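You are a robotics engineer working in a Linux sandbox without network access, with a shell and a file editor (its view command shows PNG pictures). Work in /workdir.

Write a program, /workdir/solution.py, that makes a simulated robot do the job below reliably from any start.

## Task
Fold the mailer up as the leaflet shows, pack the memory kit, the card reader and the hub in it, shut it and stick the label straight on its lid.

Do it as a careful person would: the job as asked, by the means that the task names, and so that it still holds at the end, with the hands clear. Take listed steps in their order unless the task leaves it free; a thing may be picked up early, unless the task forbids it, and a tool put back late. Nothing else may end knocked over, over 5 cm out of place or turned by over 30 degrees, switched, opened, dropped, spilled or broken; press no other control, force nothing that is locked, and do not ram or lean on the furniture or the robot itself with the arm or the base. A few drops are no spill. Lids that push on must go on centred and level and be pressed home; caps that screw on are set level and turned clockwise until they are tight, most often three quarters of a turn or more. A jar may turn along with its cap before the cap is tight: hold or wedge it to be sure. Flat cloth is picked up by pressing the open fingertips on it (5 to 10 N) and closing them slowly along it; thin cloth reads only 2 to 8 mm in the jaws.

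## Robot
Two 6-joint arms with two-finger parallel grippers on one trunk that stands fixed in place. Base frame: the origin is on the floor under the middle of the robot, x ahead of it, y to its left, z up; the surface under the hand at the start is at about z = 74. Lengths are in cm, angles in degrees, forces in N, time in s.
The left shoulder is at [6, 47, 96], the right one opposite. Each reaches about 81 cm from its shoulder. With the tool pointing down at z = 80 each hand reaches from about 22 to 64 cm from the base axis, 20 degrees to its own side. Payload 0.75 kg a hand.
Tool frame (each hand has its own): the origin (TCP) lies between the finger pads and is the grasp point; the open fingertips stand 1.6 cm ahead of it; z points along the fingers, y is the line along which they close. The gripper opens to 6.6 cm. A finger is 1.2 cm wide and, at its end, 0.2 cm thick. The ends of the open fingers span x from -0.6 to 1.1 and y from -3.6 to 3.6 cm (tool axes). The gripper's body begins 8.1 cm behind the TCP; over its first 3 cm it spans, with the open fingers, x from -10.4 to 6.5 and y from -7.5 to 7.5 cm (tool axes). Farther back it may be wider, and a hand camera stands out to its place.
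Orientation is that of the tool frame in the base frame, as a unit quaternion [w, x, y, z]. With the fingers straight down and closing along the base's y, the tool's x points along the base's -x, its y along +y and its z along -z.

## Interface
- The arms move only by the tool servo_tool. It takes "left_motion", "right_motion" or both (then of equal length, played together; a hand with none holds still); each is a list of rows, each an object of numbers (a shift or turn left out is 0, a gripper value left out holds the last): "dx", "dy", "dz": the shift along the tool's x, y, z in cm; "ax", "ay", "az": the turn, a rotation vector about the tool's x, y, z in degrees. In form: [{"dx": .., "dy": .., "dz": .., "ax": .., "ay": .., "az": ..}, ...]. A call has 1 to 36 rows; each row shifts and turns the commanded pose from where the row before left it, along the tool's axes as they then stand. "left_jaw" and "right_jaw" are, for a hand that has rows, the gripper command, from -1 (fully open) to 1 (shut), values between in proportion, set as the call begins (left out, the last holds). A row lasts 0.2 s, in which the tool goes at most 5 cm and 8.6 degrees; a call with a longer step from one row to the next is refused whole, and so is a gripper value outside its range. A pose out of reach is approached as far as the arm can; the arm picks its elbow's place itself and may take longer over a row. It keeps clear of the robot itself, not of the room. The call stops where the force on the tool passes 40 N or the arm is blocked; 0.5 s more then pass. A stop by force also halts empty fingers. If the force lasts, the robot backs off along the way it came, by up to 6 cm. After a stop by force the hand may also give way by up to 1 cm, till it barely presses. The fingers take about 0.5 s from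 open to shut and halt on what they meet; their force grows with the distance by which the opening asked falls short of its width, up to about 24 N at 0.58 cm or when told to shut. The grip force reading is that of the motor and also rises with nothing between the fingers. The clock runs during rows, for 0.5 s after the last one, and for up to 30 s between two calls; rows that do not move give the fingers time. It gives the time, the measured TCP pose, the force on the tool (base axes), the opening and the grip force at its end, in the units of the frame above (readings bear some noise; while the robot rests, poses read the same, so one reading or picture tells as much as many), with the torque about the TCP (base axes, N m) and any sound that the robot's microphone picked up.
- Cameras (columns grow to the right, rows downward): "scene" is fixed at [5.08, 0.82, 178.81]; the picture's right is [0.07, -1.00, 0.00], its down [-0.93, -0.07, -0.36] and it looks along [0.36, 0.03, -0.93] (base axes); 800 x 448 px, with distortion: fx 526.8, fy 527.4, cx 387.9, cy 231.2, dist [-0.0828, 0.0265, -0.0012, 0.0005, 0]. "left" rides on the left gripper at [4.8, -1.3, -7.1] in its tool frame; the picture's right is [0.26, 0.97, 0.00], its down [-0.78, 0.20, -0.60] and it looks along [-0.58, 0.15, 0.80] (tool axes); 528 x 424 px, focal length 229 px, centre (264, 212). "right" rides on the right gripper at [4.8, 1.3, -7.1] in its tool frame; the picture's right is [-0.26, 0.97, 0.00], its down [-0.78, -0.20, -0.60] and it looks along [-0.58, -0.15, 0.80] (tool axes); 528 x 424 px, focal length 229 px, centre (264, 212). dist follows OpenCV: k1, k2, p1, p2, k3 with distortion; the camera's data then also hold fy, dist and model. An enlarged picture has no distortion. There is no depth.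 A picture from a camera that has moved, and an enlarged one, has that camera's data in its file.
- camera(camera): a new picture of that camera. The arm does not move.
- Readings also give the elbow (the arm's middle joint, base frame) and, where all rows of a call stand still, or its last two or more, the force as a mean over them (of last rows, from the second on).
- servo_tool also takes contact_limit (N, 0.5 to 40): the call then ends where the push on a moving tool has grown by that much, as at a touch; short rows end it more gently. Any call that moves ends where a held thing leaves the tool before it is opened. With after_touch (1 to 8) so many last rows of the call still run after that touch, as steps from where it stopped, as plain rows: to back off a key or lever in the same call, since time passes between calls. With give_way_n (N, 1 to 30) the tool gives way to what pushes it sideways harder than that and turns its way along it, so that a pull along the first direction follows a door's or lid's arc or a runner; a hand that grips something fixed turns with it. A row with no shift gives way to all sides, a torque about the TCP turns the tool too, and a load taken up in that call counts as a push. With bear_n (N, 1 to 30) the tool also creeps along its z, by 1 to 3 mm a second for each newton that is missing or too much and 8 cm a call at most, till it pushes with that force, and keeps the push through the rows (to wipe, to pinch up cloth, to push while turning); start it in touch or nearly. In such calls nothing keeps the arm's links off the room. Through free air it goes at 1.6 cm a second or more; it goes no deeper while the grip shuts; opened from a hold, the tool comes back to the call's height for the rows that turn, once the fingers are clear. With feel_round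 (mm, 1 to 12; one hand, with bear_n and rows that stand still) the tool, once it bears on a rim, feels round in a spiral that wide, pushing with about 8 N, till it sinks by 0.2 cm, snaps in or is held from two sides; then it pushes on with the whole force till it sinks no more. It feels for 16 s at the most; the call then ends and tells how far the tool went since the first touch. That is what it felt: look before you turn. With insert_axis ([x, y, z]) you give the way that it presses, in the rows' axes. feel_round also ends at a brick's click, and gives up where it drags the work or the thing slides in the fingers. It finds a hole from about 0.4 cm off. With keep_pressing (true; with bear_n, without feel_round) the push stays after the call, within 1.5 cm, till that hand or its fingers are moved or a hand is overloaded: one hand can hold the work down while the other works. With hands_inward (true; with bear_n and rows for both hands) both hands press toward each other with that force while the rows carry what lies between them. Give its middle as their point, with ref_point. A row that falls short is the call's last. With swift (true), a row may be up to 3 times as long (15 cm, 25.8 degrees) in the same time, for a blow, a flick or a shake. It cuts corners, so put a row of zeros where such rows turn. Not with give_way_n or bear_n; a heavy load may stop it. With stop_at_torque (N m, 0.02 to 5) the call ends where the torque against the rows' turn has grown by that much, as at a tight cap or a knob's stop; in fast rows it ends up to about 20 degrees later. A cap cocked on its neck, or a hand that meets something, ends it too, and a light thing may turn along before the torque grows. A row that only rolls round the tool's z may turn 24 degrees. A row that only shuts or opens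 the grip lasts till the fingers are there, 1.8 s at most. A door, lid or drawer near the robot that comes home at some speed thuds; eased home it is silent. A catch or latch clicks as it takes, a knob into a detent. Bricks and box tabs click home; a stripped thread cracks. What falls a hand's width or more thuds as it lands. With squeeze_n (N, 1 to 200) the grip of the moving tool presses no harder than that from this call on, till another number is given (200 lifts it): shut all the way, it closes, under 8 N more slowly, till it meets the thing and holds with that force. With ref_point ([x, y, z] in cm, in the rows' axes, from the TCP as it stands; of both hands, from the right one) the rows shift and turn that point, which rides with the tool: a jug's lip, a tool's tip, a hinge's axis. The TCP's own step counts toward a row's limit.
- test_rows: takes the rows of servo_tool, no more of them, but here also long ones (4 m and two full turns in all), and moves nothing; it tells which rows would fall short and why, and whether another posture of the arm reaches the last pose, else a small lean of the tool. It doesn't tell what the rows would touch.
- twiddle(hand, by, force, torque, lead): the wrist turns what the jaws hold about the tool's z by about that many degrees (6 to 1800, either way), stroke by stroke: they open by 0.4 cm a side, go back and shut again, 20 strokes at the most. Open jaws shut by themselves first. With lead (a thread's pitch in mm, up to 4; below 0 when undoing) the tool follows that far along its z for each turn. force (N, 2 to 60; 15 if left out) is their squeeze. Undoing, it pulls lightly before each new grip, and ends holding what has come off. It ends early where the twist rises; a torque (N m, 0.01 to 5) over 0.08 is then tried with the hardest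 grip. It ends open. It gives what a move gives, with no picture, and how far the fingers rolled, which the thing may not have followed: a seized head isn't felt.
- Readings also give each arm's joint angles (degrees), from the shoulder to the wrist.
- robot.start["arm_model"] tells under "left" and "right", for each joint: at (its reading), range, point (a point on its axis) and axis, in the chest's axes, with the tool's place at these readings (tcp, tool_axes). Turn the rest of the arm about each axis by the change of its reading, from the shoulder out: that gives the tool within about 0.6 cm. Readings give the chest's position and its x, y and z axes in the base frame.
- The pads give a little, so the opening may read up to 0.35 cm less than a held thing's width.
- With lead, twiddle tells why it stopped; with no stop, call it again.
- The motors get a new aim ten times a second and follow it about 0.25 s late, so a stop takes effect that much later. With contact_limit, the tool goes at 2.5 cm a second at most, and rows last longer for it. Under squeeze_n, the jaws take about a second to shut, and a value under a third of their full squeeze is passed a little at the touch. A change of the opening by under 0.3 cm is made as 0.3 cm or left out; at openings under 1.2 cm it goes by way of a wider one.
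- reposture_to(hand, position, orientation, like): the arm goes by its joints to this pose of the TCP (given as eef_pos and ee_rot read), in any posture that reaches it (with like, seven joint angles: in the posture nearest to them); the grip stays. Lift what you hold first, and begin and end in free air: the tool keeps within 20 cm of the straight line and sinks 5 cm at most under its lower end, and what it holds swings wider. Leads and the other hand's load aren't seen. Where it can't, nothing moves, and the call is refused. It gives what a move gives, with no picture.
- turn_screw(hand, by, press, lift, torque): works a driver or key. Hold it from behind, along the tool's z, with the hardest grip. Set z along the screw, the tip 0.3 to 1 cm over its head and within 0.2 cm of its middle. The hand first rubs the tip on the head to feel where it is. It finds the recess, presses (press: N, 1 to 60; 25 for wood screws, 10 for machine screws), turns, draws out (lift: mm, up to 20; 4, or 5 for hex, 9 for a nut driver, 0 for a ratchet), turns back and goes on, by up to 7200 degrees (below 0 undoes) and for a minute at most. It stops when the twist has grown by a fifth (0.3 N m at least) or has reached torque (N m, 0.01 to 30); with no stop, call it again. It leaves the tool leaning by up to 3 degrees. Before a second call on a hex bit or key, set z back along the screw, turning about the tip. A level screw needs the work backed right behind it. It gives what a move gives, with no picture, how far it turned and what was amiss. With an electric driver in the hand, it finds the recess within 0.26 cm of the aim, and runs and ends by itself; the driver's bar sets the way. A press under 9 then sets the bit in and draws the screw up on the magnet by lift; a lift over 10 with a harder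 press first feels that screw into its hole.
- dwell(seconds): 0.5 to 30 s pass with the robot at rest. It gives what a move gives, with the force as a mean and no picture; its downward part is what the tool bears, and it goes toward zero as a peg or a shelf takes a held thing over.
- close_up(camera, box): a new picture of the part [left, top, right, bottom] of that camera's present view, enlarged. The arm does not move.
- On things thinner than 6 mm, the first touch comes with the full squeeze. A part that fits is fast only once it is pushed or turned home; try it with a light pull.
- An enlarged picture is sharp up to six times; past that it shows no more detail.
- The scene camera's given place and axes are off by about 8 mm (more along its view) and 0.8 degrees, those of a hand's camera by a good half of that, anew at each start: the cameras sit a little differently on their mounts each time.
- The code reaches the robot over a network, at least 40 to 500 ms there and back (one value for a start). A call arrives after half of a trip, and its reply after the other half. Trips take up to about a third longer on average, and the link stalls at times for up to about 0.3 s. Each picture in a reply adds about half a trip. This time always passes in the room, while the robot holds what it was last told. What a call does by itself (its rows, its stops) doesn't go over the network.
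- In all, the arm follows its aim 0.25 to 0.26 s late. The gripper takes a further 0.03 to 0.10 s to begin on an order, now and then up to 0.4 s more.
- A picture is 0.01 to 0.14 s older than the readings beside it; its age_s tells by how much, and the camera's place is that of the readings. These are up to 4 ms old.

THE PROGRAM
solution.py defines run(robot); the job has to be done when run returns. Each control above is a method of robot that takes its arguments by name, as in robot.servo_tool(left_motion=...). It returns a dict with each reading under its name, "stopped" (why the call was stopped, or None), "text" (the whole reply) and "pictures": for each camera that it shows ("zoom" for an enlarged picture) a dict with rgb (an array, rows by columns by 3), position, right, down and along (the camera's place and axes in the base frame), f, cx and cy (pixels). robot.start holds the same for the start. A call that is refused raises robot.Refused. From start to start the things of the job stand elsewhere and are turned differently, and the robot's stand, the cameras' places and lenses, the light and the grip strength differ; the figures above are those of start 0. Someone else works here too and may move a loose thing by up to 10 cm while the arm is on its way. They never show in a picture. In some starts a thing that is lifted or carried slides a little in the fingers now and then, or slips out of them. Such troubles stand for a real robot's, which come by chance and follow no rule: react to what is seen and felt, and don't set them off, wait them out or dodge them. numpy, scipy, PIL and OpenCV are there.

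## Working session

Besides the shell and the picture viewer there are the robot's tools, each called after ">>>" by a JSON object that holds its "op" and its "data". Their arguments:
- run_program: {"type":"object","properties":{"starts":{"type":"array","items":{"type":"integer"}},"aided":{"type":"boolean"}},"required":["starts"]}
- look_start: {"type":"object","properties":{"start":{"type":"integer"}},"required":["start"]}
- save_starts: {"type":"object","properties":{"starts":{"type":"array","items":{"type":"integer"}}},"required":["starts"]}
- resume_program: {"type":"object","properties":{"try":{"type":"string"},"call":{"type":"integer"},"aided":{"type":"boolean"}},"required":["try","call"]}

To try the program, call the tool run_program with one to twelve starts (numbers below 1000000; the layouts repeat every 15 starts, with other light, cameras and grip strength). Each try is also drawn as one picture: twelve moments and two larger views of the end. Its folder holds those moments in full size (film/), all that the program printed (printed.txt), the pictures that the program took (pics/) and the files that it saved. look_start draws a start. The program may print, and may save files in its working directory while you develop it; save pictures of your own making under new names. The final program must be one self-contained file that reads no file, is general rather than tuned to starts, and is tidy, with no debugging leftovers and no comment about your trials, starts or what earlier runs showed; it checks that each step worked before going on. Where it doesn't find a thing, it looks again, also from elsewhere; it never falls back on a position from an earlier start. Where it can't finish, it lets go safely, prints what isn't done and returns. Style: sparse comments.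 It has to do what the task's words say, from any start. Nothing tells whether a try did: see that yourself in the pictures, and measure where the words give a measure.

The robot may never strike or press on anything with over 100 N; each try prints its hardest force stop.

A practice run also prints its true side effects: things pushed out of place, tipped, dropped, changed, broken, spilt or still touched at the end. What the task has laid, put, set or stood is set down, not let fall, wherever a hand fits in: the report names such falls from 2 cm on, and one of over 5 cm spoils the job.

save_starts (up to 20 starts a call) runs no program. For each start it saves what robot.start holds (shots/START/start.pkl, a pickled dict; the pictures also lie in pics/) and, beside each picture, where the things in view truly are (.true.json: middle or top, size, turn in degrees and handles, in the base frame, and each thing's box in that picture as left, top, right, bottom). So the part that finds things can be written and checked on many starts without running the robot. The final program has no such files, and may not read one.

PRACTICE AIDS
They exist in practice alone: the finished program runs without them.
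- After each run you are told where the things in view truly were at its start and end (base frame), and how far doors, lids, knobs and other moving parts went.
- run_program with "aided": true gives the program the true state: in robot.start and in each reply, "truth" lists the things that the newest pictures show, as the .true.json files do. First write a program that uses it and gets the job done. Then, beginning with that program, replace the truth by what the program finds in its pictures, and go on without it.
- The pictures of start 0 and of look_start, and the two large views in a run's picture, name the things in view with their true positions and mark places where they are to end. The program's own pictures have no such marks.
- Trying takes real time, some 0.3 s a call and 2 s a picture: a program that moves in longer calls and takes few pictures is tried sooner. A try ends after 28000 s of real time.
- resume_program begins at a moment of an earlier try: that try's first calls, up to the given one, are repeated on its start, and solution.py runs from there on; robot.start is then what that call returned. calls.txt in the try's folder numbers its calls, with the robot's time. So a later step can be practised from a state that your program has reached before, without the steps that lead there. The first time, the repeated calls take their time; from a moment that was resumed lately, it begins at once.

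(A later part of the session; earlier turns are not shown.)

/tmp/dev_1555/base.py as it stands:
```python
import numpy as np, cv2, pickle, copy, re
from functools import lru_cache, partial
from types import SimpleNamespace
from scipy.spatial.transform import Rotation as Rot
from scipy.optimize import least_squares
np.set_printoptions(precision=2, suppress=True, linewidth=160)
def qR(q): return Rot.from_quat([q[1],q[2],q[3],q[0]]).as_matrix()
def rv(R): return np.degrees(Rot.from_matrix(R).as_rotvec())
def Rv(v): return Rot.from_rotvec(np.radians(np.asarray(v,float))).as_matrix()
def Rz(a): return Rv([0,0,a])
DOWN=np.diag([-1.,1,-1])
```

```bash
cd /workdir/dev; cat fold.py
```

```text
def outward(h,lean=0,tv=0,roll=0): return ori(90-SIDE[h]*(90+roll),SIDE[h]*lean,tv)
def across(h,lean=0,tv=0): return ori(-90,SIDE[h]*lean,tv)
def letter(h): return h[0].upper()
def proud(R,normal,length):
    """How far the last stretch of the shut fingers stands out from their tip along a normal."""
    x,y,z=normal@R; return max(abs(x)*(.6+.3*t)+abs(y)*(.2+.4*t)-z*t for t in(0,length))
VIEWPOINTS={'side':(17,-2,15,outward,20),'front':(11,-6,14,across,12),'end':(19,-6,12,across,8),'rear':(16,12,13,outward,20),'aft':(18,4,14,outward,20)}
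def viewpoint(h,kind='side'):
    u,v,z,facing,lean=VIEWPOINTS[kind]
    return np.array([SIDE[h]*u,v,z],float),facing(h,lean)
LABEL_SPOT=np.array([1,-.3,6.65]); LABEL_GRIP=np.array([1.6,-3.1,0]); LABEL_TOOL=Rz(-10)@across('right',70)
class Folder(Bot):
    """The folding moves: one hand works while the other holds the mailer down."""
    prised=False; pressed=False; overfolds=0; ridge=8.75
    def park(s):
        for h in list(s.held): s.release(h)
        s.tip(left=0,right=0); s.mv(free=True,jaw=dict(left=OPEN,right=OPEN),**{h:viewpoint(h) for h in HANDS})
    def take_views(s,kinds):
        free=[h for h in HANDS if h not in s.held]; views=[]; s.tip(**dict.fromkeys(free,0))
        for kind in kinds:
            s.mv(free=True,jaw=dict.fromkeys(free,OPEN),**{h:viewpoint(h,kind) for h in free}); views+=[s.hand_view(h) for h in free]
        return views
    def pinch(s,h):
        s.grip(**{h:0}); return s.arm[h].width>.05
    def hold(s,h,p,R,width,force):
        if s.held.get(h)!=p:
            for k in list(s.held): s.release(k)
            s.tip(**{h:0}); s.mv(free=True,jaw={h:width},**{h:[((SIDE[h]*9,-1,14),R),(np.add(p,[0,0,8]),R)]}); s.land(**{h:(p,R)}); s.held[h]=p
        s.press(**{h:(0,0,-force)})
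    def unhold(s,h):
        s.held.pop(h,None); s.press(**{h:(0,0,0)}); p,R=s.at(h); s.mv(free=True,**{h:(p+[0,0,3],R)})
    def release(s,h):
        s.unhold(h); p,R=s.at(h); s.mv(free=True,**{h:[((p[0]+SIDE[h]*2,min(p[1],0),11),R),viewpoint(h)]})
    def bear_down(s,h,arc,angle,goal):
        """Presses on along the arc till the crease is at the goal or gives no more; returns the angle reached."""
        force=14; seen=[]
        for _ in range(24):
            a=angle(*s.at(h,True)); seen.append(a)
            if a>goal or len(seen)>6 and a<seen[-4]+.5: break
            force=np.clip(force+np.clip(30-np.linalg.norm(s.r[h+'_force']),-3,3),10,28); p,R,F=arc(min(a+5,goal+2))
            if s.mv(rows=4,force={h:np.array(F)*force/np.linalg.norm(F)},**{h:(p,R)}): force-=8
        return a
    def front_wall(s,h,o,push=12):
        """Prises the edge of the flat wall off the table, or, once there is a gap, bends the wall over."""
        sd=SIDE[h]; a0=max(s.st['front'],0); first=a0<3 or a0<12 and not s.prised; s.prised=first; gap=min(6.4*cs(a0)[1],2); u=sd*4.5
        s.hold(o,(-sd*1,5.8,.3),outward(o,38),OPEN,17); H=s.at(o); s.tip(**{h:sd*3.3})
        def arc(a):
            c,n=cs(a); F=np.interp(a,[0,25,60],[push,push*.85,0])*np.interp(a0,[2,8],[1,.6]); N=np.interp(a,[a0,a0+8],[0,4.5])
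            below=np.interp(a,[50,90],[gap+.05,1.2]); edge=on_panel(dict(front=min(a,90)),'front',u,np.interp(a,[25,60],[-11.4,-11.6]),0)-[0,0,below]
            face=on_panel(dict(front=a),'front',u,np.interp(a,[90,130],[-10.6,-11]),0)
            return edge if a<=90 else face,outward(h,np.interp(a,[30,90],[0,22]),np.interp(a,[0,30],[-7,-2])),(0,F*c+N*n*np.interp(a,[132,145],[1,.6]),-F*n+N*c)
        def holder(a): return (*H,(0,-np.interp(a,[30,60,130],[arc(a0)[2][1]*.7,3,1]),-17))
        p,R,F=arc(a0); s.mv(free=True,jaw={h:OPEN},**{h:((sd*8,-11,10),outward(h,10))})
        s.feel(h,p+[0,-1.6,0],R); s.mv(step=.3,**{h:(p+[0,-.6,0],R)}); s.mv(step=.3,force={h:F,o:holder(0)[2]},**{h:(p,R),o:(None,None)})
        s.path(steps(a0,30 if first else 135,3),**{h:arc,o:holder})
        if not first:
            reached=s.bear_down(h,arc,lambda p,R:np.degrees(np.arctan2(p[2]-.3,-5.41-p[1])),150)
            s.overfolds+=1; s.path(steps(reached,105,6),**{h:lambda a:(*arc(a)[:2],(0,0,0))})
        p,R=s.at(h); s.mv(free=True,force={h:(0,0,0),o:(0,0,-17)},**{h:[(p+[0,-1.5,2],R),(p+[sd*2,-1.5,5],outward(h,20))],o:(None,None)})
        s.observe('side',**dict(front=6) if first else dict(front=85,earFL=-8,earFR=-8))
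    def back_wall(s,h,o):
        """The back wall is reached by way of the lid: that is prised up, raised, pinched and hauled over."""
        s.hold(o,(SIDE[h]*2,-2,.4),outward(o,25,-8),0,16)
        if s.st['lid']+s.st['back']<8:
            s.prise_lid(h,o); s.observe('rear',lid=20,back=2)
        elif s.raise_lid(h,o):
            s.haul_back(h,o); s.park(); s.observe('front','side',back=84,lid=-33,earBL=-38,earBR=-38)
        else: s.observe('rear',lid=45,back=4)
    def lid_tool(s,h,a,lean=0,tv=0): return Rz(-SIDE[h]*np.degrees(np.arctan(.35*max(cs(a)[0],0))))@outward(h,lean,tv)
    def prise_lid(s,h,o,push=10):
        sd=SIDE[h]; s.tip(**{h:-sd*3.3}); s.mv(free=True,jaw={h:OPEN},**{h:((sd*12,18,11),s.lid_tool(h,0,10))})
        def arc(a):
            c,n=cs(a); N=np.interp(a,[0,14],[0,2.5]); back=min(a/2,14)
            return on_panel(dict(back=back,lid=a-back),'lid',sd*10.2,20.6)-[0,0,.2],s.lid_tool(h,a,0,np.interp(a,[0,30],[8,2])),(-sd*.33*push,-push*c-N*n,-push*n+N*c)
        p,R,F=arc(0); s.feel(h,p+[sd*.5,1.5,0],R); s.mv(step=.3,**{h:(p+[sd*.2,.6,0],R)})
        s.mv(step=.3,force={h:F,o:(sd*2,push*.65,-17)},**{h:(p,R),o:(None,None)}); s.path(steps(0,48,3),**{h:arc})
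        s.mv(free=True,step=1.5,force={h:(0,0,0),o:(0,0,-16)},**{h:(s.at(h)[0]+[sd*1,3.5,.5],None),o:(None,None)})
        s.mv(free=True,**{h:(s.at(h)[0]+[sd*4,-1,4],outward(h,20))})
    def raise_lid(s,h,o):
        sd=SIDE[h]; s.tip(**{h:-sd*3.3}); a0=s.st['lid']+s.st['back']; gap=min(9*cs(a0)[1],1.8)
        def arc(a):
            c,n=cs(a); back=s.st['back']+np.interp(a,[a0,a0+20],[0,8]); N=np.interp(a,[a0,a0+15],[0,3]); F=np.interp(a,[0,50],[4,0])
            p=on_panel(dict(back=back,lid=a-back),'lid',sd*np.interp(a,[60,90],[10.4,8.3]),20.8,0); p[2]-=np.interp(a,[45,65,90],[gap,2,4.3])
            return p,s.lid_tool(h,a,np.interp(a,[25,85],[0,25]),np.interp(a,[0,30],[8,0])),(-sd*.33*(F+N*n),-F*c-N*n,-F*n+N*c)
        p,R,F=arc(a0); s.mv(free=True,jaw={h:OPEN},**{h:(p+[sd*3,1.3,8],s.lid_tool(h,a0,15))})
        s.land(**{h:(p+[sd*.4,1.3,0],R)}); s.mv(step=.4,force={h:F,o:(0,2,-16)},**{h:(p,R),o:(None,None)})
        s.path(steps(a0,90,3),**{h:arc}); p,R=s.at(h); s.tip(**{h:0})
        for w in(5,3.5,2,0): s.mv(jaw={h:w},**{h:(p+[0,-w/2-.15,0],R)})
        if s.pinch(h): return True
        s.grip(**{h:3}); s.mv(free=True,force={h:(0,0,0)},**{h:(p+[sd*9,0,6],R)})
    def haul_back(s,h,o):
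        sd=SIDE[h]
        def at(a,lid): return on_panel(dict(back=a,lid=lid-a),'lid',sd*8.3,16.6),outward(h,25,90-lid)
        def arc(a):
            c,n=cs(a); k=np.interp(a,[120,132],[0,1])
            return *at(a,np.interp(a,[10,55,105,120,135,150],[90,90,64,62,85,105])),(1-k)*np.interp(a,[8,20],[0,5])*np.array([0,-n,c])+k*np.array([0,0,-10])
        def reached(p,R):
            height=p[2]-.15-4.73*np.hypot(R[0,1],R[1,1]); return 180-np.degrees(np.arcsin(np.clip(height/6.46,0,1)))
        def ease(a): return *at(a,np.interp(a,[95,130,166],[58,62,80])),(0,0,np.interp(a,[130,166],[0,-12]))
        s.path(steps(s.st['back']+8,122,4),**{h:arc})
        s.held.pop(o); s.press(**{o:(0,0,0)}); p,R=s.at(o); s.mv(free=True,**{o:[(p+[-sd*1,0,2],R),(p+[-sd*18,0,8],R)]})
        s.path(steps(122,140,3),**{h:arc})
        s.bear_down(h,arc,reached,160)
        s.mv(step=1,force={h:(0,0,-12)},**{h:[at(166,lid) for lid in(100,90,80)]})
        s.path(steps(166,95,5),**{h:ease})
        s.grip(**{h:4}); p,R=s.at(h); s.mv(free=True,**{h:(p+R@[5,0,-8],R)})
    def fold_ear(s,h,o,wall,top=168):
        sd=SIDE[h]; name='ear'+letter(wall)+letter(h); vs=1 if wall=='back' else -1; e0=s.st[name]; s.hold(o,(-sd*1.9,-1,.3),across(o),OPEN,20); s.tip(**{h:0})
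        def arc(e,off=0,load=1):
            R,t=panel_frames({**s.st,name:e})[name]
            v=vs*np.interp(e,[10,55],[7.9 if wall=='back' else 6.4,7.9])
            return R@[sd*12.7,v,-.2-off]+t,Rz(-sd*vs*np.interp(e,[60,172],[0,24]))@outward(h,45),R[:,2]*load*np.interp(e,[e0,e0+20],[0,2.5])
        p,R,_=arc(e0,1.6)
        way=(sd*18,p[1]*.5,11),p+[sd*5.5,0,5.5],p+[sd*2,0,2],p; s.mv(free=True,jaw={h:0},**{h:[(point,R) for point in way]})
        s.mv(step=.5,**{h:arc(e0)[:2]}); H=s.at(o); s.path(steps(e0,top,5),**{h:arc,o:lambda e:(*H,arc(e)[2]*[-1,-1,0]+[0,0,-20])}); s.press(**{o:(0,0,-20)})
        s.path(steps(top,80,8),**{h:lambda e:arc(e,.3,0)}); s.mv(free=True,**{h:(s.at(h)[0]+[sd*5,0,6],None)})
        s.observe('aft' if wall=='front' else 'side','end',**{name:88,wall:s.st[wall]-6})
    def square_walls(s,h,o):
        """Takes the back and the front ear by the top and swings their walls upright again."""
        sd=SIDE[h]; R=across(h,14,-10); s.hold(o,(-sd*3,-1.3,.3),across(o,0,-9),4,20); s.tip(**{h:0})
        for wall,vs in(('back',1),('front',-1)):
            ear='ear'+letter(wall)+letter(h); a0=min(s.st[wall],84); p=on_panel(s.st,ear,sd*12.4,vs*9.5)
            def arc(a): return on_panel({wall:a,ear:90},ear,sd*12.4,vs*9.5),R,ramp(a,a0,a0+6)*np.array([0,-vs*2.5,-9])
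            s.mv(free=True,jaw={h:3.3},**{h:(p+[sd*2,0,7],R)}); s.land(**{h:(p,R)}); s.mv(rows=3,jaw={h:1.4},**{h:arc(a0)[:2]})
            s.grip(**{h:0}); s.path(steps(a0,97,2.5),**{h:arc}); s.mv(force={h:(0,0,0)},**{h:arc(92)[:2]})
            s.grip(**{h:2.6}); s.mv(free=True,**{h:(s.at(h)[0]+[sd*1.3,0,5],R)})
        s.observe('aft',front=84,back=87)
    def tuck_ears(s,h):
        sd=SIDE[h]; R=outward(h,45); s.tip(**{h:0}); s.mv(free=True,jaw={h:4},**{h:[((sd*15,0,9),R),((sd*12,0,2.7),R)]})
        s.mv(step=.6,force={h:(-sd*3,0,0)},**{h:((sd*7.2,0,2.7),R)}); s.mv(step=.6,force={h:(0,0,0)},**{h:((sd*11,0,2.7),R)})
        s.mv(free=True,**{h:((sd*15,0,9),R)})
    def side_wall(s,h,o):
        n=letter(h)
        if s.st['outer'+n]>78: return s.press_ridge(h)
        if s.st['outer'+n]>22: return s.roll_side(h,o)
        s.hold(o,(SIDE[o]*3,-1,.3),across(o,5,-10),2.5,17)
        if s.st['inner'+n]>6:
            s.raise_side(h); s.observe('end',**{'outer'+n:34,'top'+n:-3,'inner'+n:s.st['inner'+n]+4})
        else:
            if h=='right': s.tuck_ears(h)
            s.prise_side(h,o); s.observe('end',**{'inner'+n:13})
    def prise_side(s,h,o,push=8):
        sd=SIDE[h]; n='inner'+letter(h); s.tip(**{h:-sd*3.3}); s.mv(free=True,jaw={h:OPEN},**{h:((sd*22,0,10),across(h))})
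        def arc(a):
            c,k=cs(a); N=np.interp(a,[0,12],[0,3.3]); F=np.interp(a,[0,35,60],[push,push,push*.6])
            return on_panel({n:a},n,sd*22.3,0)-[0,0,np.interp(a,[0,60],[.2,.4])],across(h,np.interp(a,[0,14],[7,0])),(-sd*(F*c+N*k),0,-F*k+N*c)
        p,R,F=arc(0); s.feel(h,p+[sd*1.4,0,0],R); s.mv(step=.3,**{h:(p+[sd*.4,0,0],R)}); s.mv(step=.3,force={h:F,o:(sd*5,0,-17)},**{h:(p,R),o:(None,None)})
        a=45; s.path(steps(0,a,3),**{h:arc})
        while a<64 and s.at(h,True)[0][2]<4.3: s.path(steps(a,a+3,1.5),**{h:arc}); a+=3
        s.mv(free=True,step=1.5,force={h:(0,0,0),o:(0,0,-17)},**{h:(s.at(h)[0]+[sd*3,0,1.5],across(h,10)),o:(None,None)})
    def raise_side(s,h):
        sd=SIDE[h]; n=letter(h); s.tip(**{h:-sd*3.3}); c0=s.st['inner'+n]; c1=10+c0/.56; gap=min(6.2*cs(c0)[1]-.1,1.8)
        def arc(a):
            g={'outer'+n:max(a,0),'top'+n:np.interp(a,[-10,14,40],[0,10,6]),'inner'+n:np.interp(a,[-10,14,40],[c0,c1,c1-5])}; t=sum(g.values())
            edge=on_panel(g,'inner'+n,sd*22.7,0,0)-[0,0,gap]; face=on_panel(g,'inner'+n,sd*(22.7-gap),0,0)
            return edge if t<90 else face,across(h,np.interp(t,[60,100],[8,15])),np.interp(a,[-10,10,30,70],[0,1,.7,.5])*np.array([-sd*4,0,1.5])
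        p,R,_=arc(-10); s.mv(free=True,jaw={h:OPEN},**{h:(p+[sd*1.3,0,8],R)}); s.land(**{h:(p+[sd*1.3,0,0],R)}); s.mv(step=.5,**{h:(p,R)})
        s.path(steps(-10,70,2.5),**{h:arc})
        s.path(steps(70,35,6),**{h:lambda a:(arc(a)[0]+[sd*(70-a)/12,0,0],arc(a)[1],(0,0,0))}); s.mv(free=True,**{h:(s.at(h)[0]+[sd*2,0,5],None)})
    def raise_tent(s,h,a0,width):
        """Pushes up a side wall whose inner wall is already bent over, and closes the fingers to either side of its ridge."""
        sd=SIDE[h]; n='outer'+letter(h); s.tip(**{h:-sd*3.3})
        def arc(a): return on_panel({n:a},n,sd*14.7,0,0),across(h,np.interp(a,[60,90],[45,35]),np.interp(a,[60,90],[0,-6])),(-sd*2*ramp(a,a0,a0+15),0,0)
        p,R,_=arc(a0-15); s.mv(free=True,jaw={h:OPEN},**{h:[(p+[sd*4,0,7],R),(p+[sd*2,0,2],R)]}); s.mv(step=.7,**{h:(p,R)}); s.path(steps(a0-15,90,4),**{h:arc})
        for w in steps(OPEN,width,1.2): s.tip(**{h:-sd*w/2}); s.mv(jaw={h:w},**{h:arc(90)[:2]})
    def roll_side(s,h,o):
        """Rolls the inner wall over the ears, pinches it to the outer wall and presses the ridge till both tabs click."""
        sd=SIDE[h]; n=letter(h); a0=s.st['outer'+n]; tented=s.st['top'+n]+s.st['inner'+n]>60
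        c0=min(s.st['inner'+n],30); c1=min(10+c0/.56,48); t0=min(a0,55)+c0; t1=96+c0+(c1-c0)*.35; t2=104+c1; t3=178+c1
        def shape(t):
            a=np.interp(t,[t0,t1],[t0-c0,91]); b=np.interp(t,[t0,t1,t2,t3],[0,5,13,87]); lean=np.interp(t,[185,225,250,270],[35,15,3,5])
            d=np.interp(t,[95,118],[1.7,1.1])
            if t>=180:
                d=np.interp(t,[200,235],[1.1,1.25])/cs(min(t,252)-180)[0]; d=np.interp(t,[252,270],[d,4.7])
            wall,origin=panel_frames({'outer'+n:a,'top'+n:b,'inner'+n:t-a-b})['inner'+n]; p=wall@[sd*(16.5+d),0,0]+origin; edge=wall@[sd*22.7,0,0]+origin
            if t<80: p[2]=max(p[2],edge[2]-3.3); p[0]=edge[0]-sd*(edge[2]-p[2])*.2
            N=np.interp(t,[t0,t1,t2,t2+15],[0,3,24/(d+.5),21/(d+.5)]); T=np.interp(t,[t1,t2,200,230],[0,.25,.25,.5])*N
            inward=np.interp(t,[150,170,195,235,252],[0,2,5,4,0]); push=wall@[sd*T,0,N]*[1-ramp(t,180,195),1,1]-[sd*inward,0,0]
            return p,across(h,lean,np.interp(t,[150,205],[0,-10])),push,(9.48-sd*p[0])/cs(lean)[0]
        if s.st['outer'+letter(o)]<80: s.hold(o,(-sd*4.3,-.6,.3),across(o,18,-11),0,20)
        else:
            if o in s.held: s.release(o)
            s.seat(o,15,8.3)
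        s.clicks=0; stages=[181,200,220,235,244,252,261,270]
        if tented: s.raise_tent(h,a0,shape(stages[0])[3])
        else:
            p,R,_,_=shape(t0); off=np.array([sd*2,0,3*max(-cs(t0)[0],0)]); s.tip(**{h:sd*1.8}); stages.insert(0,t2+12)
            s.mv(free=True,jaw={h:3.6},**{h:[(p+off+[sd*.5,0,6],R),(p+off,R)]}); s.mv(step=.5,**{h:(p,R)}); s.path(steps(t0,stages[0],3),**{h:shape})
        for start,end in zip(stages,stages[1:]):
            w=shape(end)[3]; s.tip(**{h:sd*w/2}); s.path(steps(start,end,3),jaw={h:w},**{h:shape})
        s.lock_tabs(h); s.unhold(o); s.mv(free=True,**{o:(s.at(o)[0]+[0,0,6],None)}); s.check_side(h,s.clicks>1)
    def lock_tabs(s,h):
        """Rocks and presses the pinched wall; one that is pinched flat is kept under load, or its tabs would spring out."""
        s.grip(**{h:0}); s.tip(**{h:0}); p=s.at(h)[0]; flat=s.arm[h].width<1.2
        for push in(10,14,16) if s.arm[h].width<2.3 else ():
            s.mv(force={h:(0,0,-16*flat)},**{h:(p+[0,0,-.2 if flat else .4],across(h,12,-10))})
            s.mv(force={h:(0,0,-18 if flat else -push)},turn=4,**{h:(p+[0,0,-.4],across(h,0,-10))})
            if s.clicks>1: break
        s.mv(force={h:(0,0,0)},**{h:(s.at(h,True)[0],None)}); s.grip(**{h:3.6}); s.mv(free=True,**{h:(s.at(h)[0]+[0,1.2,7],None)})
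    def press_ridge(s,h):
        """Drives home the tabs of a wall that stands, but was not heard to click."""
        s.seat(h,20); s.unhold(h); s.check_side(h,True)
    def check_side(s,h,home):
        n=letter(h); s.park()
        s.observe('front','side',front=88,back=86,**{'outer'+n:90,'top'+n:88,'inner'+n:92,'earF'+n:90,'earB'+n:90})
        s.locked[h]=home and s.st['outer'+n]>78
    def seat(s,h,force=18,u=8.4,v=0,width=5,skew=0):
        """Presses two fingertips on the ridge of a side wall."""
        sd=SIDE[h]; R=Rz(-sd*skew)@outward(h,55); s.tip(**{h:0}); p=np.array([sd*u,v,7.05])
        s.mv(free=True,jaw={h:width},**{h:(p+[0,0,4],R)}); s.land(**{h:(p,R)}); s.press(**{h:(0,0,-force)})
    def fold_wing(s,h,o):
        """Bends a wing of the lid in, following the lid as it sways."""
        sd=SIDE[h]; n='wing'+letter(h); L0=s.st['lid']; w0=np.clip(s.st[n],0,90); s.tip(**{h:0})
        def arc(w,off=0,load=1):
            W=[14,50,90,130,175]; k=ramp(w,w0-10,w0+14); lean=np.interp(w,W,[55,48,42,38,32]); tool=Rz(-sd*np.interp(w,W,[0,0,5,15,20]))@outward(h,lean)
            sway=np.interp(w,W,[24,22,10,-11,-28] if w0<20 else [20,16,5,-13,-23]); R,t=panel_frames({**s.st,n:max(w,w0),'lid':L0+k*sway})[n]; u=sd*np.interp(w,W,[12.6,12.5,12.3,12.3,12.6])
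            return R@[u,17.2,-proud(tool,R[:,2],1.4)-off]+t,tool,R[:,2]*load*k*3.5
        p,R,_=arc(w0-10,1.5); s.mv(free=True,jaw={h:0},**{h:[((sd*20,0,14),R),(p+[sd*7,0,1],R),(p,R)]})
        s.hold(o,(sd*2.5,-.5,.3),outward(o,18,-6),1.5,20); s.mv(step=.5,**{h:arc(w0-10)[:2]}); s.path(steps(w0-10,115,4),**{h:arc})
        top=115 if np.linalg.norm(s.lag(h))>1.5 else 175; s.path(steps(114,top,4),**{h:arc})
        s.path(steps(top,80,8),**{h:lambda w:arc(w,.5,0)}); s.mv(free=True,**{h:(s.at(h)[0]+[sd*7,-2,2],None)})
        s.unhold(o); s.mv(free=True,**{o:(s.at(o)[0]+[0,-2,7],None)}); s.park(); s.observe('front','side',lid=-38,**{n:94})
    def fold_flap(s,h,o):
        """Pinches the tuck flap and bends it against the lid."""
        sd=SIDE[h]; L0=s.st['lid']+s.st['back']-90
        def at(L,tilt): return on_panel(dict(back=90,lid=L),'flap',-sd*1,22.6,.35),outward(h,np.interp(tilt,[20,50],[12,5]),-tilt)
        def arc(k,load=1): return *at(L0+k*(-62-L0),20+k*39),np.array([0,3,-3*k])*load
        s.seat(o,19); p,R=at(L0,20); s.tip(**{h:sd*3.3})
        s.mv(free=True,jaw={h:OPEN},**{h:[((sd*12,0,20),R),(p-R[:,2]*7+[0,-.5,0],R)]}); s.mv(step=1,**{h:(p+[0,-.5,0],R)})
        for w in(5.2,3.8,2.4,1.2,0): s.tip(**{h:sd*w/2}); s.mv(jaw={h:w},force={h:(0,3,0)},**{h:(p,R)})
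        s.grip(**{h:0}); s.path(steps(0,1,.06),**{h:arc}); s.path(steps(1,.25,.1),**{h:lambda k:arc(k,0)})
        s.grip(**{h:3.3}); p,R=s.at(h); s.mv(free=True,**{h:(p-R[:,2]*9,R)}); s.unhold(o); s.park(); s.observe('side',lid=-39,flap=67)
    def shut(s,h,o):
        L0=s.st['lid']+s.st['back']-90; s.pressed=s.st['lid']>55
        if s.pressed: s.press_lid(h,min(L0,80))
        elif L0>14: s.tuck_lid(h,o,min(L0,44))
        else: s.bring_lid(h,o,L0)
    def step_aside(s,o):
        s.press(**{o:(0,0,0)}); s.mv(free=True,**{o:(s.at(o)[0]+[SIDE[o]*6,0,1],None)})
    def bring_lid(s,h,o,L0):
        """Pushes the lid over from behind till it stays leaning over the box; if the wing meets the holder, that sits farther out next time."""
        sd=SIDE[h]; s.seat(o,17,s.ridge,-4.1,1.6,15); s.tip(**{h:0}); H=s.at(o)
        def arc(L,load=1):
            c,n=cs(max(L,22)); d=np.interp(L,[32,60],[2.6,3.1]); p=on_panel(dict(back=90,lid=L),'lid',-sd*1.5,22.25,0)+[0,d*n+.2*c,-d*c]
            return p,outward(h,18),load*ramp(L,L0,L0+30)*np.array([0,np.interp(L,[15,32],[-2,0]),np.interp(L,[15,32],[-1,-3])])
        p,R,_=arc(L0-8); s.mv(free=True,jaw={h:0},**{h:[((sd*12,0,22),R),(p+[sd*3,.5,9],R)]}); s.mv(step=1.5,**{h:[(p+[0,.5,5],R),(p,R)]})
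        s.path(steps(L0-8,47,3),**{h:arc,o:lambda L:(*H,(sd*1,-.7*arc(L)[2][1],-17))}); top=47
        if np.linalg.norm(s.lag(h))>1: s.ridge=min(s.ridge+.3,9.4)
        else:
            s.step_aside(o)
            while top<77 and np.linalg.norm(s.lag(h))<1.5: s.path(steps(top,top+15,2.5),**{h:arc}); top+=15
        s.path(steps(top,10,6),**{h:lambda L:arc(L,0)}); s.press(**{o:(0,0,0)})
        s.mv(free=True,**{k:(s.at(k)[0]+[SIDE[k]*2,1,7],None) for k in HANDS}); s.mv(free=True,**{h:(s.at(h)[0]+[sd*12,-2,0],None)}); s.park(); s.observe('side','end',lid=32)
    def tuck_lid(s,h,o,L0):
        """One finger leads the lid down while the other bends the flap in; the holder leaves before the lid reaches it."""
        sd=SIDE[h]; s.seat(o,19,s.ridge,-2,4.2,8); f0=np.clip(s.st['flap'],60,72)+4; s.tip(**{h:-sd*3.3}); bias=np.zeros(3); H=s.at(o)
        def arc(t):
            L=np.interp(t,[0,44,50,70,110],[0,44,44,49,89]); f=np.interp(t,[50,70,79,110],[f0,112,110,90]); g=dict(back=90,lid=L,flap=f)
            c,n=cs(f); d=np.sqrt(6.6**2-(5*n)**2)-5*c; d=d if t<=79 else np.interp(t,[79,90,110],[d,5.9,4.6])
            A=on_panel(g,'lid',0,22.35-d,0); front=max(on_panel(g,'flap',0,27.1,0)[2],7.5)
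            tilt=np.degrees(np.arcsin(np.clip((front-A[2])/6.6,-1,1))); tilt=np.interp(t,[79,110],[tilt,3])
            return A+bias,outward(h,10,tilt),(0,np.interp(t,[50,70,110],[0,2,0]),np.interp(t,[L0,50,79,110],[0,-2,-3,-8]))
        p,R,_=arc(L0); holder={o:lambda t:(*H,(sd*1,-.7*arc(t)[2][1],-19))}
        s.mv(free=True,jaw={h:OPEN},**{h:[((sd*12,0,21),R),(p-R[:,2]*7+[0,.6,0],R)]}); s.mv(step=1,**{h:(p+[0,.6,.6],R)}); s.mv(step=.4,**{h:(p,R)})
        T=[L0,50,57,64,70,76,82,110]
        for t0,t1 in zip(T,T[1:]):
            if t0==82: s.step_aside(o); holder={}
            if s.path(steps(t0,t1,1.5),**{h:arc},**holder) or np.linalg.norm(s.lag(h)+bias)>1.8: break
            bias[:]=np.clip(bias-.6*(s.lag(h)+bias),-1,1)
        s.press(left=(0,0,0),right=(0,0,0)); s.mv(free=True,**{k:(s.at(k)[0]+[SIDE[k]*2,0,9],None) for k in HANDS}); s.park(); s.observe('front','side',lid=80,flap=94)
    def press_lid(s,h,L0):
        def arc(L): return on_panel(dict(back=90,lid=L),'lid',0,20.3,0),outward(h,10),(0,0,-12*ramp(L,L0-5,90))
        p,R,_=arc(L0-10); s.tip(**{h:0}); s.mv(free=True,jaw={h:0},**{h:[((SIDE[h]*12,-3,18),R),(p+[0,0,4],R)]}); s.mv(step=1,**{h:(p,R)})
        s.path(steps(L0-10,91,2),**{h:arc}); s.press(**{h:arc(91)[2]}); s.release(h); s.park(); s.observe('front','side',lid=91,flap=88)
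    def item_path(s,h):
        """The way in over the side wall, ahead of the lid's wing."""
        s.mv(step=1.5,**{h:[(p,outward(h)) for p in((SIDE[h]*18,-4,9),(0,-3.3,9),(0,.2,9))]})
    def lay_label(s,h,o,p=LABEL_SPOT+LABEL_GRIP,R=LABEL_TOOL):
        """Rolls the label down from its free end, pins it with the other hand, draws the fingers out and rubs it on."""
        s.tip(left=0,right=0); Q=outward(o,25); c=LABEL_SPOT
        s.mv(step=.5,**{h:(p+[-.4,0,2.6],R)}); s.mv(step=.2,**{h:[(p+[-.3,0,1.6],R),(p+[0,0,.6],R)]})
        s.mv(free=True,jaw={o:3},**{o:(c+[-2,1.5,5],Q)}); s.land(**{o:(c+[-2,1.5,0],Q)}); s.press(**{o:(0,0,-8)})
        s.carrying=False; p=p+[0,0,1.1]; s.mv(rows=5,jaw={h:1.3},**{h:(p,R)}); s.mv(step=.4,**{h:(p-R[:,2]*6,R)})
        s.mv(free=True,**{h:[(p+[8,0,5],R),((18,-2,16),across(h,30))]})
        for u,w in((0,2),(0,6.4),(2.2,6.4),(2.2,2),(-2.2,6.4),(-2.2,2)):
            s.mv(step=1,force={o:(0,0,0)},**{o:(s.at(o)[0]+[0,0,1.5],None)}); s.mv(rows=3,jaw={o:w},**{o:(c+[u,0,1.5],Q)})
            s.mv(step=.4,force={o:(0,0,-8)},**{o:(c+[u,0,0],Q)}); s.press(**{o:(0,0,-8)})
        s.unhold(o); s.park()
```

```bash
cd /workdir/dev; cat base.py kin.py model.py mot.py steps.py main.py
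```

```text
import copy
import re
from functools import lru_cache, partial
from types import SimpleNamespace
import cv2
import numpy as np
from scipy.optimize import least_squares
from scipy.spatial.transform import Rotation
def qR(q): return Rotation.from_quat([q[1],q[2],q[3],q[0]]).as_matrix()
def rv(R): return np.degrees(Rotation.from_matrix(R).as_rotvec())
def Rv(v): return Rotation.from_rotvec(np.radians(np.asarray(v,float))).as_matrix()
def Rz(a): return Rv([0,0,a])
DOWN=np.diag([-1.,1,-1])
class Chain:
    """Forward and inverse kinematics of one arm, joint angles in degrees."""
    def __init__(s, model, chest):
        keep=[0,1,3,4,5,6]
        s.at=np.array(model['at'])[keep]; s.range=np.array(model['range'])[keep]
        s.point=np.array(model['point'])[keep]+chest
        s.axis=np.array(model['axis'])[keep]; s.axis/=np.linalg.norm(s.axis,axis=1)[:,None]
        s.tcp=np.array(model['tcp'])+chest
        u,_,vt=np.linalg.svd(np.array(model['tool_axes']).T); s.R=u@vt
    def frames(s,q):
        R=np.eye(3); t=np.zeros(3); pts=[]; axs=[]
        for a,p,d in zip(s.axis,s.point,np.radians(q-s.at)):
            pts.append(R@p+t); axs.append(R@a)
            S=cv2.Rodrigues(a*d)[0]; t=t+R@(p-S@p); R=R@S
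        return R@s.tcp+t,R@s.R,np.array(pts),np.array(axs)
    def fk(s,q): return s.frames(q)[:2]
    def spare(s,tcp,along):
        """How far, in cm, tool points with the directions of their fingers are from full reach and from a straight wrist."""
        _,_,P,_=s.frames(np.array([0,s.range[1,1]-2,90,0,0,0])); shoulder,elbow,wrist=P[[1,2,4]]
        upper,fore=np.linalg.norm(elbow-shoulder),np.linalg.norm(wrist-elbow)
        W=tcp-along*np.linalg.norm(s.tcp-s.point[4])-shoulder; rise=W[...,2]-(elbow-shoulder)[2]
        bent=np.hypot(*(elbow-shoulder)[:2])+np.sqrt(np.maximum(fore**2-rise**2,0))
        far=np.where(rise<fore*(elbow-shoulder)[2]/upper,bent,99)
        out,d=np.hypot(W[...,0],W[...,1]),np.linalg.norm(W,axis=-1)
        at_wrist=np.arccos(np.clip((fore**2+d**2-upper**2)/(2*fore*d),-1,1)); slope=np.arctan2(W[...,2],out)-at_wrist
        bend=np.degrees(np.arccos(np.cos(slope)*(W*along)[...,:2].sum(-1)/out+np.sin(slope)*along[...,2]))
        return np.minimum(np.minimum(far,np.sqrt(np.maximum((upper+fore-1.5)**2-W[...,2]**2,0)))-out,(bend-6)/4)
    def ik(s,pose,q):
        q=np.array(q,float)
        for _ in range(30):
            p,R,pts,axs=s.frames(q)
            e=np.r_[pose[0]-p,rv(pose[1]@R.T)]
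            if np.abs(e).max()<1e-3: break
            J=np.vstack([np.cross(axs,p-pts).T*np.pi/180,axs.T])
            d=np.linalg.solve(J.T@J+1e-5*np.eye(6),J.T@e)
            q=np.clip(q+d*min(1,20/np.abs(d).max()),s.range[:,0]+2,s.range[:,1]-2)
        return q
def _half(side):
    """The panels at one end of the blank, each as (parent, hinge point, hinge axis, outline)."""
    m=lambda P:[(side*u,v) for u,v in P]; n='R' if side>0 else 'L'; ax=(0,-side,0)
    ear=[(8.99,5.75),(13.4,5.75),(13.87,6.2),(13.87,10.15),(11.3,11.55),(8.99,11.55)]
    outer=[(9.33,-5.52),(15.84,-5.52),(15.84,5.52),(9.33,5.52)]; top=[(15.84,-5.2),(16.5,-5.1),(16.5,5.1),(15.84,5.2)]; inner=[(16.5,-5.1),(22.7,-4.82),(22.7,4.82),(16.5,5.1)]
    wing=[(8.14,12.1),(9.3,12.4),(10.4,12.9),(11.4,13.65),(12.3,14.6),(13.72,16.7),(13.72,19.75),(8.14,21.7)]
    return {'outer'+n:('floor',(side*9.33,0),ax,m(outer)),'top'+n:('outer'+n,(side*15.84,0),ax,m(top)),'inner'+n:('top'+n,(side*16.5,0),ax,m(inner)),
            'earF'+n:('front',(side*8.99,0),ax,m([(u,-v) for u,v in ear])),'earB'+n:('back',(side*8.99,0),ax,m(ear)),'wing'+n:('lid',(side*8.14,0),ax,m(wing))}
def _rect(u,v0,v1): return [(-u,v0),(u,v0),(u,v1),(-u,v1)]
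FLAP=[(-7.68,22.25),(7.68,22.25),(7.68,26.2),(7.1,27.6),(5.7,28.2),(-5.7,28.2),(-7.1,27.6),(-7.68,26.2)]
PANELS={'floor':(None,(0,0),(1,0,0),_rect(9.33,-5.41,5.41)),
        'front':('floor',(0,-5.41),(-1,0,0),_rect(8.99,-11.8,-5.41)),
        'back':('floor',(0,5.41),(1,0,0),_rect(8.99,5.41,11.87)),
        'lid':('back',(0,11.87),(1,0,0),_rect(8.17,11.87,22.25)),
        'flap':('lid',(0,22.25),(1,0,0),FLAP),
        **_half(1),**_half(-1)}
HINGES=list(PANELS)[1:]
def panel_frames(ang):
    T={None:(np.eye(3),np.zeros(3))}
    for n,(par,h,ax,_) in PANELS.items():
        R,t=T[par]; S=cv2.Rodrigues(np.array(ax,float)*np.radians(ang.get(n,0)))[0]; h=np.array([*h,.15])
        T[n]=R@S,t+R@(h-S@h)
    return T
def on_panel(ang,n,u,v,w=.15):
    R,t=panel_frames(ang)[n]; return R@[u,v,w]+t
def _hull(a,b,step=2.):
    """Points on the surface between two rectangles, each given as (x0, x1, y0, y1, z)."""
    n=lambda d:np.linspace(0,1,int(d/step)+2)
    out=[]
    for t in n(abs(a[4]-b[4])):
        x0,x1,y0,y1,z=np.array(a)*(1-t)+np.array(b)*t
        out+=[(x0+(x1-x0)*i,y0+(y1-y0)*j,z) for i in n(x1-x0) for j in n(y1-y0) if t in(0,1) or i in(0,1) or j in (0,1)]
    return np.array(out)
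@lru_cache(None)
def _hand(h,width):
    o=width/2; cy=-1.4 if h=='left' else 1.4
    finger=_hull((-.6,.6,o,o+.2,1.6),(-2.5,2.5,o+.3,o+2.7,-4.7))
    body=_hull((-2.2,2.2,-7.5,7.5,-8.1),(-3,3,-7.5,7.5,-11)); camera=_hull((4.2,6.5,-1.2,1.2,-6.6),(3,6.5,-1.2,1.2,-9.2))+[0,cy,0]
    handle=_hull((-9,-6,-2.2,2.2,-9.5),(-10.5,-2,-2.2,2.2,-14))
    return np.vstack([finger,finger*[1,-1,1],body,camera,handle])
def hand_parts(h,width): return _hand(h,round(width))
def ori(az,tu=0,tv=0):
    """Fingers down, the hand camera toward an azimuth, the wrist leaning to +u and to +v."""
    return Rv([-tv,0,0])@Rv([0,tu,0])@Rz(az+180)@DOWN
def cs(a): return np.cos(np.radians(a)),np.sin(np.radians(a))
FRICTION=np.array([.3,.58,.53,.28,.18,.36])
STIFF=np.radians([71,250,240,60,75,16])
HANDS=('left','right')
SIDE={'left':-1,'right':1}
OPEN=6.6; FULL_SQUEEZE=200
class Stuck(Exception):
    """The job cannot go on."""
class Arm:
    """Turns poses and forces into commands that allow for the sag, friction and give of the joints."""
    def __init__(s,name,start):
        s.name=name; s.model=Chain(start['arm_model'][name],np.array(start['chest position'])); s.chain=s.model
        s.read(start); s.aim=s.q.copy(); s.slip=np.array([0,-1.,0,0,0,0]); s.force=np.zeros(3); s.tip=np.array([.32,0,1.6])
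        s.cmd=s.model.fk(s.command(s.aim))
        v=View(start['pictures'][name]); p,R=s.model.fk(s.q); s.eye=R.T@(v.pos0-p),R.T@v.R0; s.fix=np.zeros(15)
    def corrected(s,fix):
        c=copy.copy(s.model); c.at=c.at-fix[:6]; c.point=c.point+fix[12:]; c.tcp=c.tcp+fix[12:]; return c
    def camera(s,q,fix=None):
        fix=s.fix if fix is None else fix; p,R=s.corrected(fix).fk(q)
        return p+R@(s.eye[0]+fix[9:12]),R@Rv(fix[6:9])@s.eye[1],p
    def read(s,r):
        q=np.array(r[s.name+'_joint angles'])[[0,1,3,4,5,6]]
        s.raw=np.array(r[s.name+'_eef_pos']),qR(r[s.name+'_ee_rot'])
        s.q=.5*(q+s.model.ik(s.raw,q)); s.width=r[s.name+'_grip_width']
    def command(s,q):
        p,R,pts,axs=s.model.frames(q)
        def torque(x,f,n=6): return np.einsum('ij,ij->i',np.cross(x-pts,f),axs)/100*(np.arange(6)<n)
        weights=(pts[2],4,2),(pts[4],5,4),(p-12*R[:,2],1,6); sag=sum(torque(x,[0,0,-w],n) for x,w,n in weights)
        return q+FRICTION*s.slip+(torque(p+R@s.tip,s.force)-sag)/STIFF
    def step(s,pose,force):
        q=s.chain.ik(pose,s.aim); s.slip=np.clip(s.slip+(q-s.aim)/.12,-1,1); s.aim=q; s.force=force
        return s.model.fk(s.command(q))
    def row(s,to):
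        p,R=s.cmd; s.cmd=to
        return dict(zip(('dx','dy','dz','ax','ay','az'),map(float,(*(R.T@(to[0]-p)),*rv(R.T@to[1])))))
    def pose(s): return s.chain.fk(s.aim)
    def now(s): return s.chain.fk(s.q)
def line(a,b,n):
    d=rv(a[1].T@b[1]); return [(a[0]+(b[0]-a[0])*t,a[1]@Rv(d*t)) for t in np.arange(1,n+1)/n]
def rows_between(a,b,step,turn): return int(np.ceil(max(np.linalg.norm(b[0]-a[0])/step,np.linalg.norm(rv(a[1].T@b[1]))/turn)))
def steps(a,b,step): return np.linspace(a,b,int(np.ceil(abs(b-a)/step))+1)[1:]
class Bot:
    """Moves the fingertips through points given in the mailer's frame."""
    clicks=0; carrying=False; scene_sd=.8,.8
    def __init__(s,robot):
        s.robot=robot; s.r=robot.start; s.arm={h:Arm(h,s.r) for h in HANDS}; s.st=dict(x=36.,y=4.,yaw=-90.,**dict.fromkeys(HINGES,0.)); s.scene_fix=np.zeros(6)
        s.scene=s.r['pictures']['scene']; s.gain={k:white_balance(pic) for k,pic in s.r['pictures'].items()}; s.held={}; s.locked={}; s.frame()
    def frame(s,st=None):
        st=st or s.st; s.c=np.array([st['x'],st['y'],TABLE]); s.G=Rz(st['yaw'])
    def play(s,paths,forces,jaw=None,free=False,squeeze=None):
        """Plays the paths, pushing with the forces; returns why they were stopped, if they were."""
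        grips={h+'_jaw':float(np.clip(1-2*w/OPEN,-1,1)) for h,w in(jaw or {}).items()}
        if squeeze: grips['squeeze_n']=squeeze
        todo={}; tries=0
        for h,v in paths.items():
            a=s.arm[h]; todo[h]=[a.step((s.c+s.G@(p-R@a.tip),s.G@R),f) for (p,R),f in zip(v,forces[h])]
        while any(todo.values()):
            last={h:s.arm[h].cmd for h in todo}; cmds={h:[] for h in todo}
            for to in zip(*todo.values()):
                n=max(1,*(rows_between(last[h],pose,4.8,8.4) for h,pose in zip(todo,to)))
                for h,pose in zip(todo,to): cmds[h]+=line(last[h],pose,n); last[h]=pose
            before={h:a.cmd for h,a in s.arm.items()}
            s.r=s.robot.servo_tool(**{h+'_motion':[s.arm[h].row(c) for c in v[:36]] for h,v in cmds.items()},**grips)
            stop=s.r['stopped']; s.clicks+=s.r['text'].count('click'); todo={h:v[36:] for h,v in cmds.items()}
            for a in s.arm.values(): a.read(s.r)
            if not stop: continue
            for a in s.arm.values(): a.cmd=a.raw
            tries+=1
            if s.carrying or 'left the tool' not in s.r['text'] or tries>3:
                for a in s.arm.values(): a.aim=a.q.copy(); a.force=np.zeros(3)
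                return stop
            row=re.search(r'stopped in row (\d+)',s.r['text']); k=int(row[1])-1 if row else 0; n=len(next(iter(cmds.values())))
            todo={h:[cmds[h][i] if h in cmds else before[h] for i in[k,*range(k,n)]] for h in HANDS}
        if free:
            for h in paths:
                a=s.arm[h]; a.cmd=a.model.fk(a.command(a.aim)+.6*(a.q-a.aim)*(np.abs(a.slip)>.99))
    def at(s,h,real=False):
        a=s.arm[h]; p,R=a.now() if real else a.pose(); return s.G.T@(p+R@a.tip-s.c),s.G.T@R
    def lag(s,h): return s.at(h,True)[0]-s.at(h)[0]
    def tip(s,**t):
        """Sets the point that is steered: a fingertip, by its offset along the line of closing."""
        for h,y in t.items(): s.arm[h].tip=np.array([.32,y,1.6])
    def mv(s,step=3.,jaw=None,force=(),free=False,turn=6.,squeeze=None,rows=2,**to):
        """Moves each named hand straight through one or more (point, axes); None stands for no change."""
        to={h:v if isinstance(v,list) else [v] for h,v in to.items()}
        segs=max(map(len,to.values())); cur={h:s.at(h) for h in to}; paths={h:[] for h in to}
        for i in range(segs):
            nxt={h:v[min(i,len(v)-1)] for h,v in to.items()}
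            nxt={h:(cur[h][0] if p is None else np.array(p,float),cur[h][1] if R is None else R) for h,(p,R) in nxt.items()}
            n=max(1 if segs>1 else rows,*(rows_between(cur[h],nxt[h],step,turn) for h in to))
            for h in to: paths[h]+=line(cur[h],nxt[h],n)
            cur=nxt
        forces={}
        for h,v in paths.items():
            f0=s.arm[h].force; f1=s.G@np.array(force[h],float) if h in force else f0
            forces[h]=[f0+(f1-f0)*min(1,(k+1)/min(len(v),4)) for k in range(len(v))]
        return s.play(paths,forces,jaw,free,squeeze)
    def path(s,A,jaw=None,**fn):
        """Moves each named hand along its function of A, which gives (point, axes, force)."""
        P={h:[f(a) for a in A] for h,f in fn.items()}
        return s.play({h:[(np.array(p[0],float),p[1]) for p in v] for h,v in P.items()},{h:[s.G@np.array(p[2],float) for p in v] for h,v in P.items()},jaw)
    def press(s,**f): return s.mv(rows=4,force=f,**{h:(None,None) for h in f})
    def grip(s,**j): return s.mv(rows=3,jaw=j,**{h:(None,None) for h in j})
    def land(s,**to):
        for z in (4,1.2): s.mv(free=True,step=2 if z==4 else 1,**{h:(np.add(p,[0,0,z]),R) for h,(p,R) in to.items()})
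        return s.mv(step=.4,**to)
    def feel(s,h,p,R):
        """Touches the table and corrects the arm's height by it."""
        p=np.array([p[0],p[1],0.]); a=s.arm[h]; s.land(**{h:(p+[0,0,.3],R)})
        for z in(-.2,-.5,-.8):
            s.mv(step=.15,force={h:(0,0,-4)},**{h:(p+[0,0,z],R)})
            if s.lag(h)[2]>.15: break
        dz=s.at(h,True)[0][2]; a.fix[14]-=dz; a.chain=a.corrected(a.fix)
        s.mv(force={h:(0,0,-1)},**{h:(p,R)})
    def hand_view(s,h,sd=(.3,.15)):
        a=s.arm[h]; r=s.robot.camera(camera=h); v=View(r['pictures'][h],s.gain[h],sd); v.q=a.q.copy()
        v.pos0,v.R0,v.pivot=a.camera(v.q); return v
    def scene_view(s,P=None,size=None):
        if P is None: pic=s.robot.camera(camera='scene')['pictures']['scene']
        else:
            v=View(s.scene); v.fix=s.scene_fix; x,y=v.project(np.array(P,float)); rows,cols=v.shape
            dy=min(v.pic['f']*size/v.local(P)[2]/2,rows/2); dx=dy*cols/rows; x=np.clip(x,dx,cols-dx); y=np.clip(y,dy,rows-dy)
            box=[int(x-dx),int(y-dy),int(x+dx),int(y+dy)]; pic=s.robot.close_up(camera='scene',box=box)['pictures']['zoom']
        v=View(pic,s.gain['scene'],s.scene_sd); v.fix=s.scene_fix.copy(); return v
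class Step:
    """A move, the hands that may make it, and tests of whether it has worked and whether that still holds later on."""
    def __init__(s,name,move,hands,done,kept=None,tries=5,rehearsed=None,move_cost=.5):
        s.name=name; s.move=move; s.hands=hands; s.done=done; s.kept=kept or done; s.tries=tries; s.rehearsed=rehearsed or move; s.move_cost=move_cost
def beyond(**limits): return lambda job:any(job.st[k]>v for k,v in limits.items())
def always(job): return True
def ear_step(h,wall):
    ear='ear'+letter(wall)+letter(h)
    return Step(f'folding the {h} {wall} ear in',partial(Folder.fold_ear,wall=wall),[BY[h]],beyond(**{ear:70}),beyond(**{ear:50,'outer'+letter(h):22}),6)
def side_step(h):
    up=beyond(**{'outer'+letter(h):78})
    return Step(f'locking the {h} side wall',Folder.side_wall,[BY[h]],lambda job:job.locked.get(h),up,9)
def wing_step(h):
    wing='wing'+letter(h)
    return Step(f'folding the {h} wing',Folder.fold_wing,[BY[h]],beyond(**{wing:78}),always)
def pack_step(name):
    return Step(f'packing the {name}',partial(Job.pack,name=name),[BY['left']],lambda job:name in job.packed,tries=6,rehearsed=Rehearsal.pack)
STEPS=[Step('raising the front wall',Folder.front_wall,[BY['left']],lambda job:job.st['front']>(80.5 if job.overfolds<3 else 70),beyond(front=35),9),
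       Step('raising the back wall',Folder.back_wall,list(BY.values()),beyond(back=70),beyond(back=35),8),
       *[ear_step(h,wall) for h in HANDS for wall in('front','back')],
       Step('squaring the walls',Folder.square_walls,[BY['right']],always,lambda job:job.st['outerL']>78 or min(job.st['front'],job.st['back'])>80,12),
       side_step('left'),side_step('right'),wing_step('right'),wing_step('left'),
       Step('folding the flap',Folder.fold_flap,[BY['left']],beyond(flap=50),always),
       *map(pack_step,ITEMS),
       Step('shutting the lid',Folder.shut,[BY['left']],lambda job:job.pressed and job.st['lid']>78,beyond(lid=72),11),
       Step('sticking the label on',Job.stick_label,[BY['right']],lambda job:job.labelled,tries=3,rehearsed=Folder.lay_label,move_cost=3)]
def run(robot):
    job=Job(robot)
    try: job.work()
    except Exception as trouble:
        print(f'Stopped: {trouble}.'); print('Not done:',', '.join(step.name for step in job.undone()))
        try: job.let_go()
        except robot.Refused as refusal: print(f'The hands could not be taken away: {refusal}')
```

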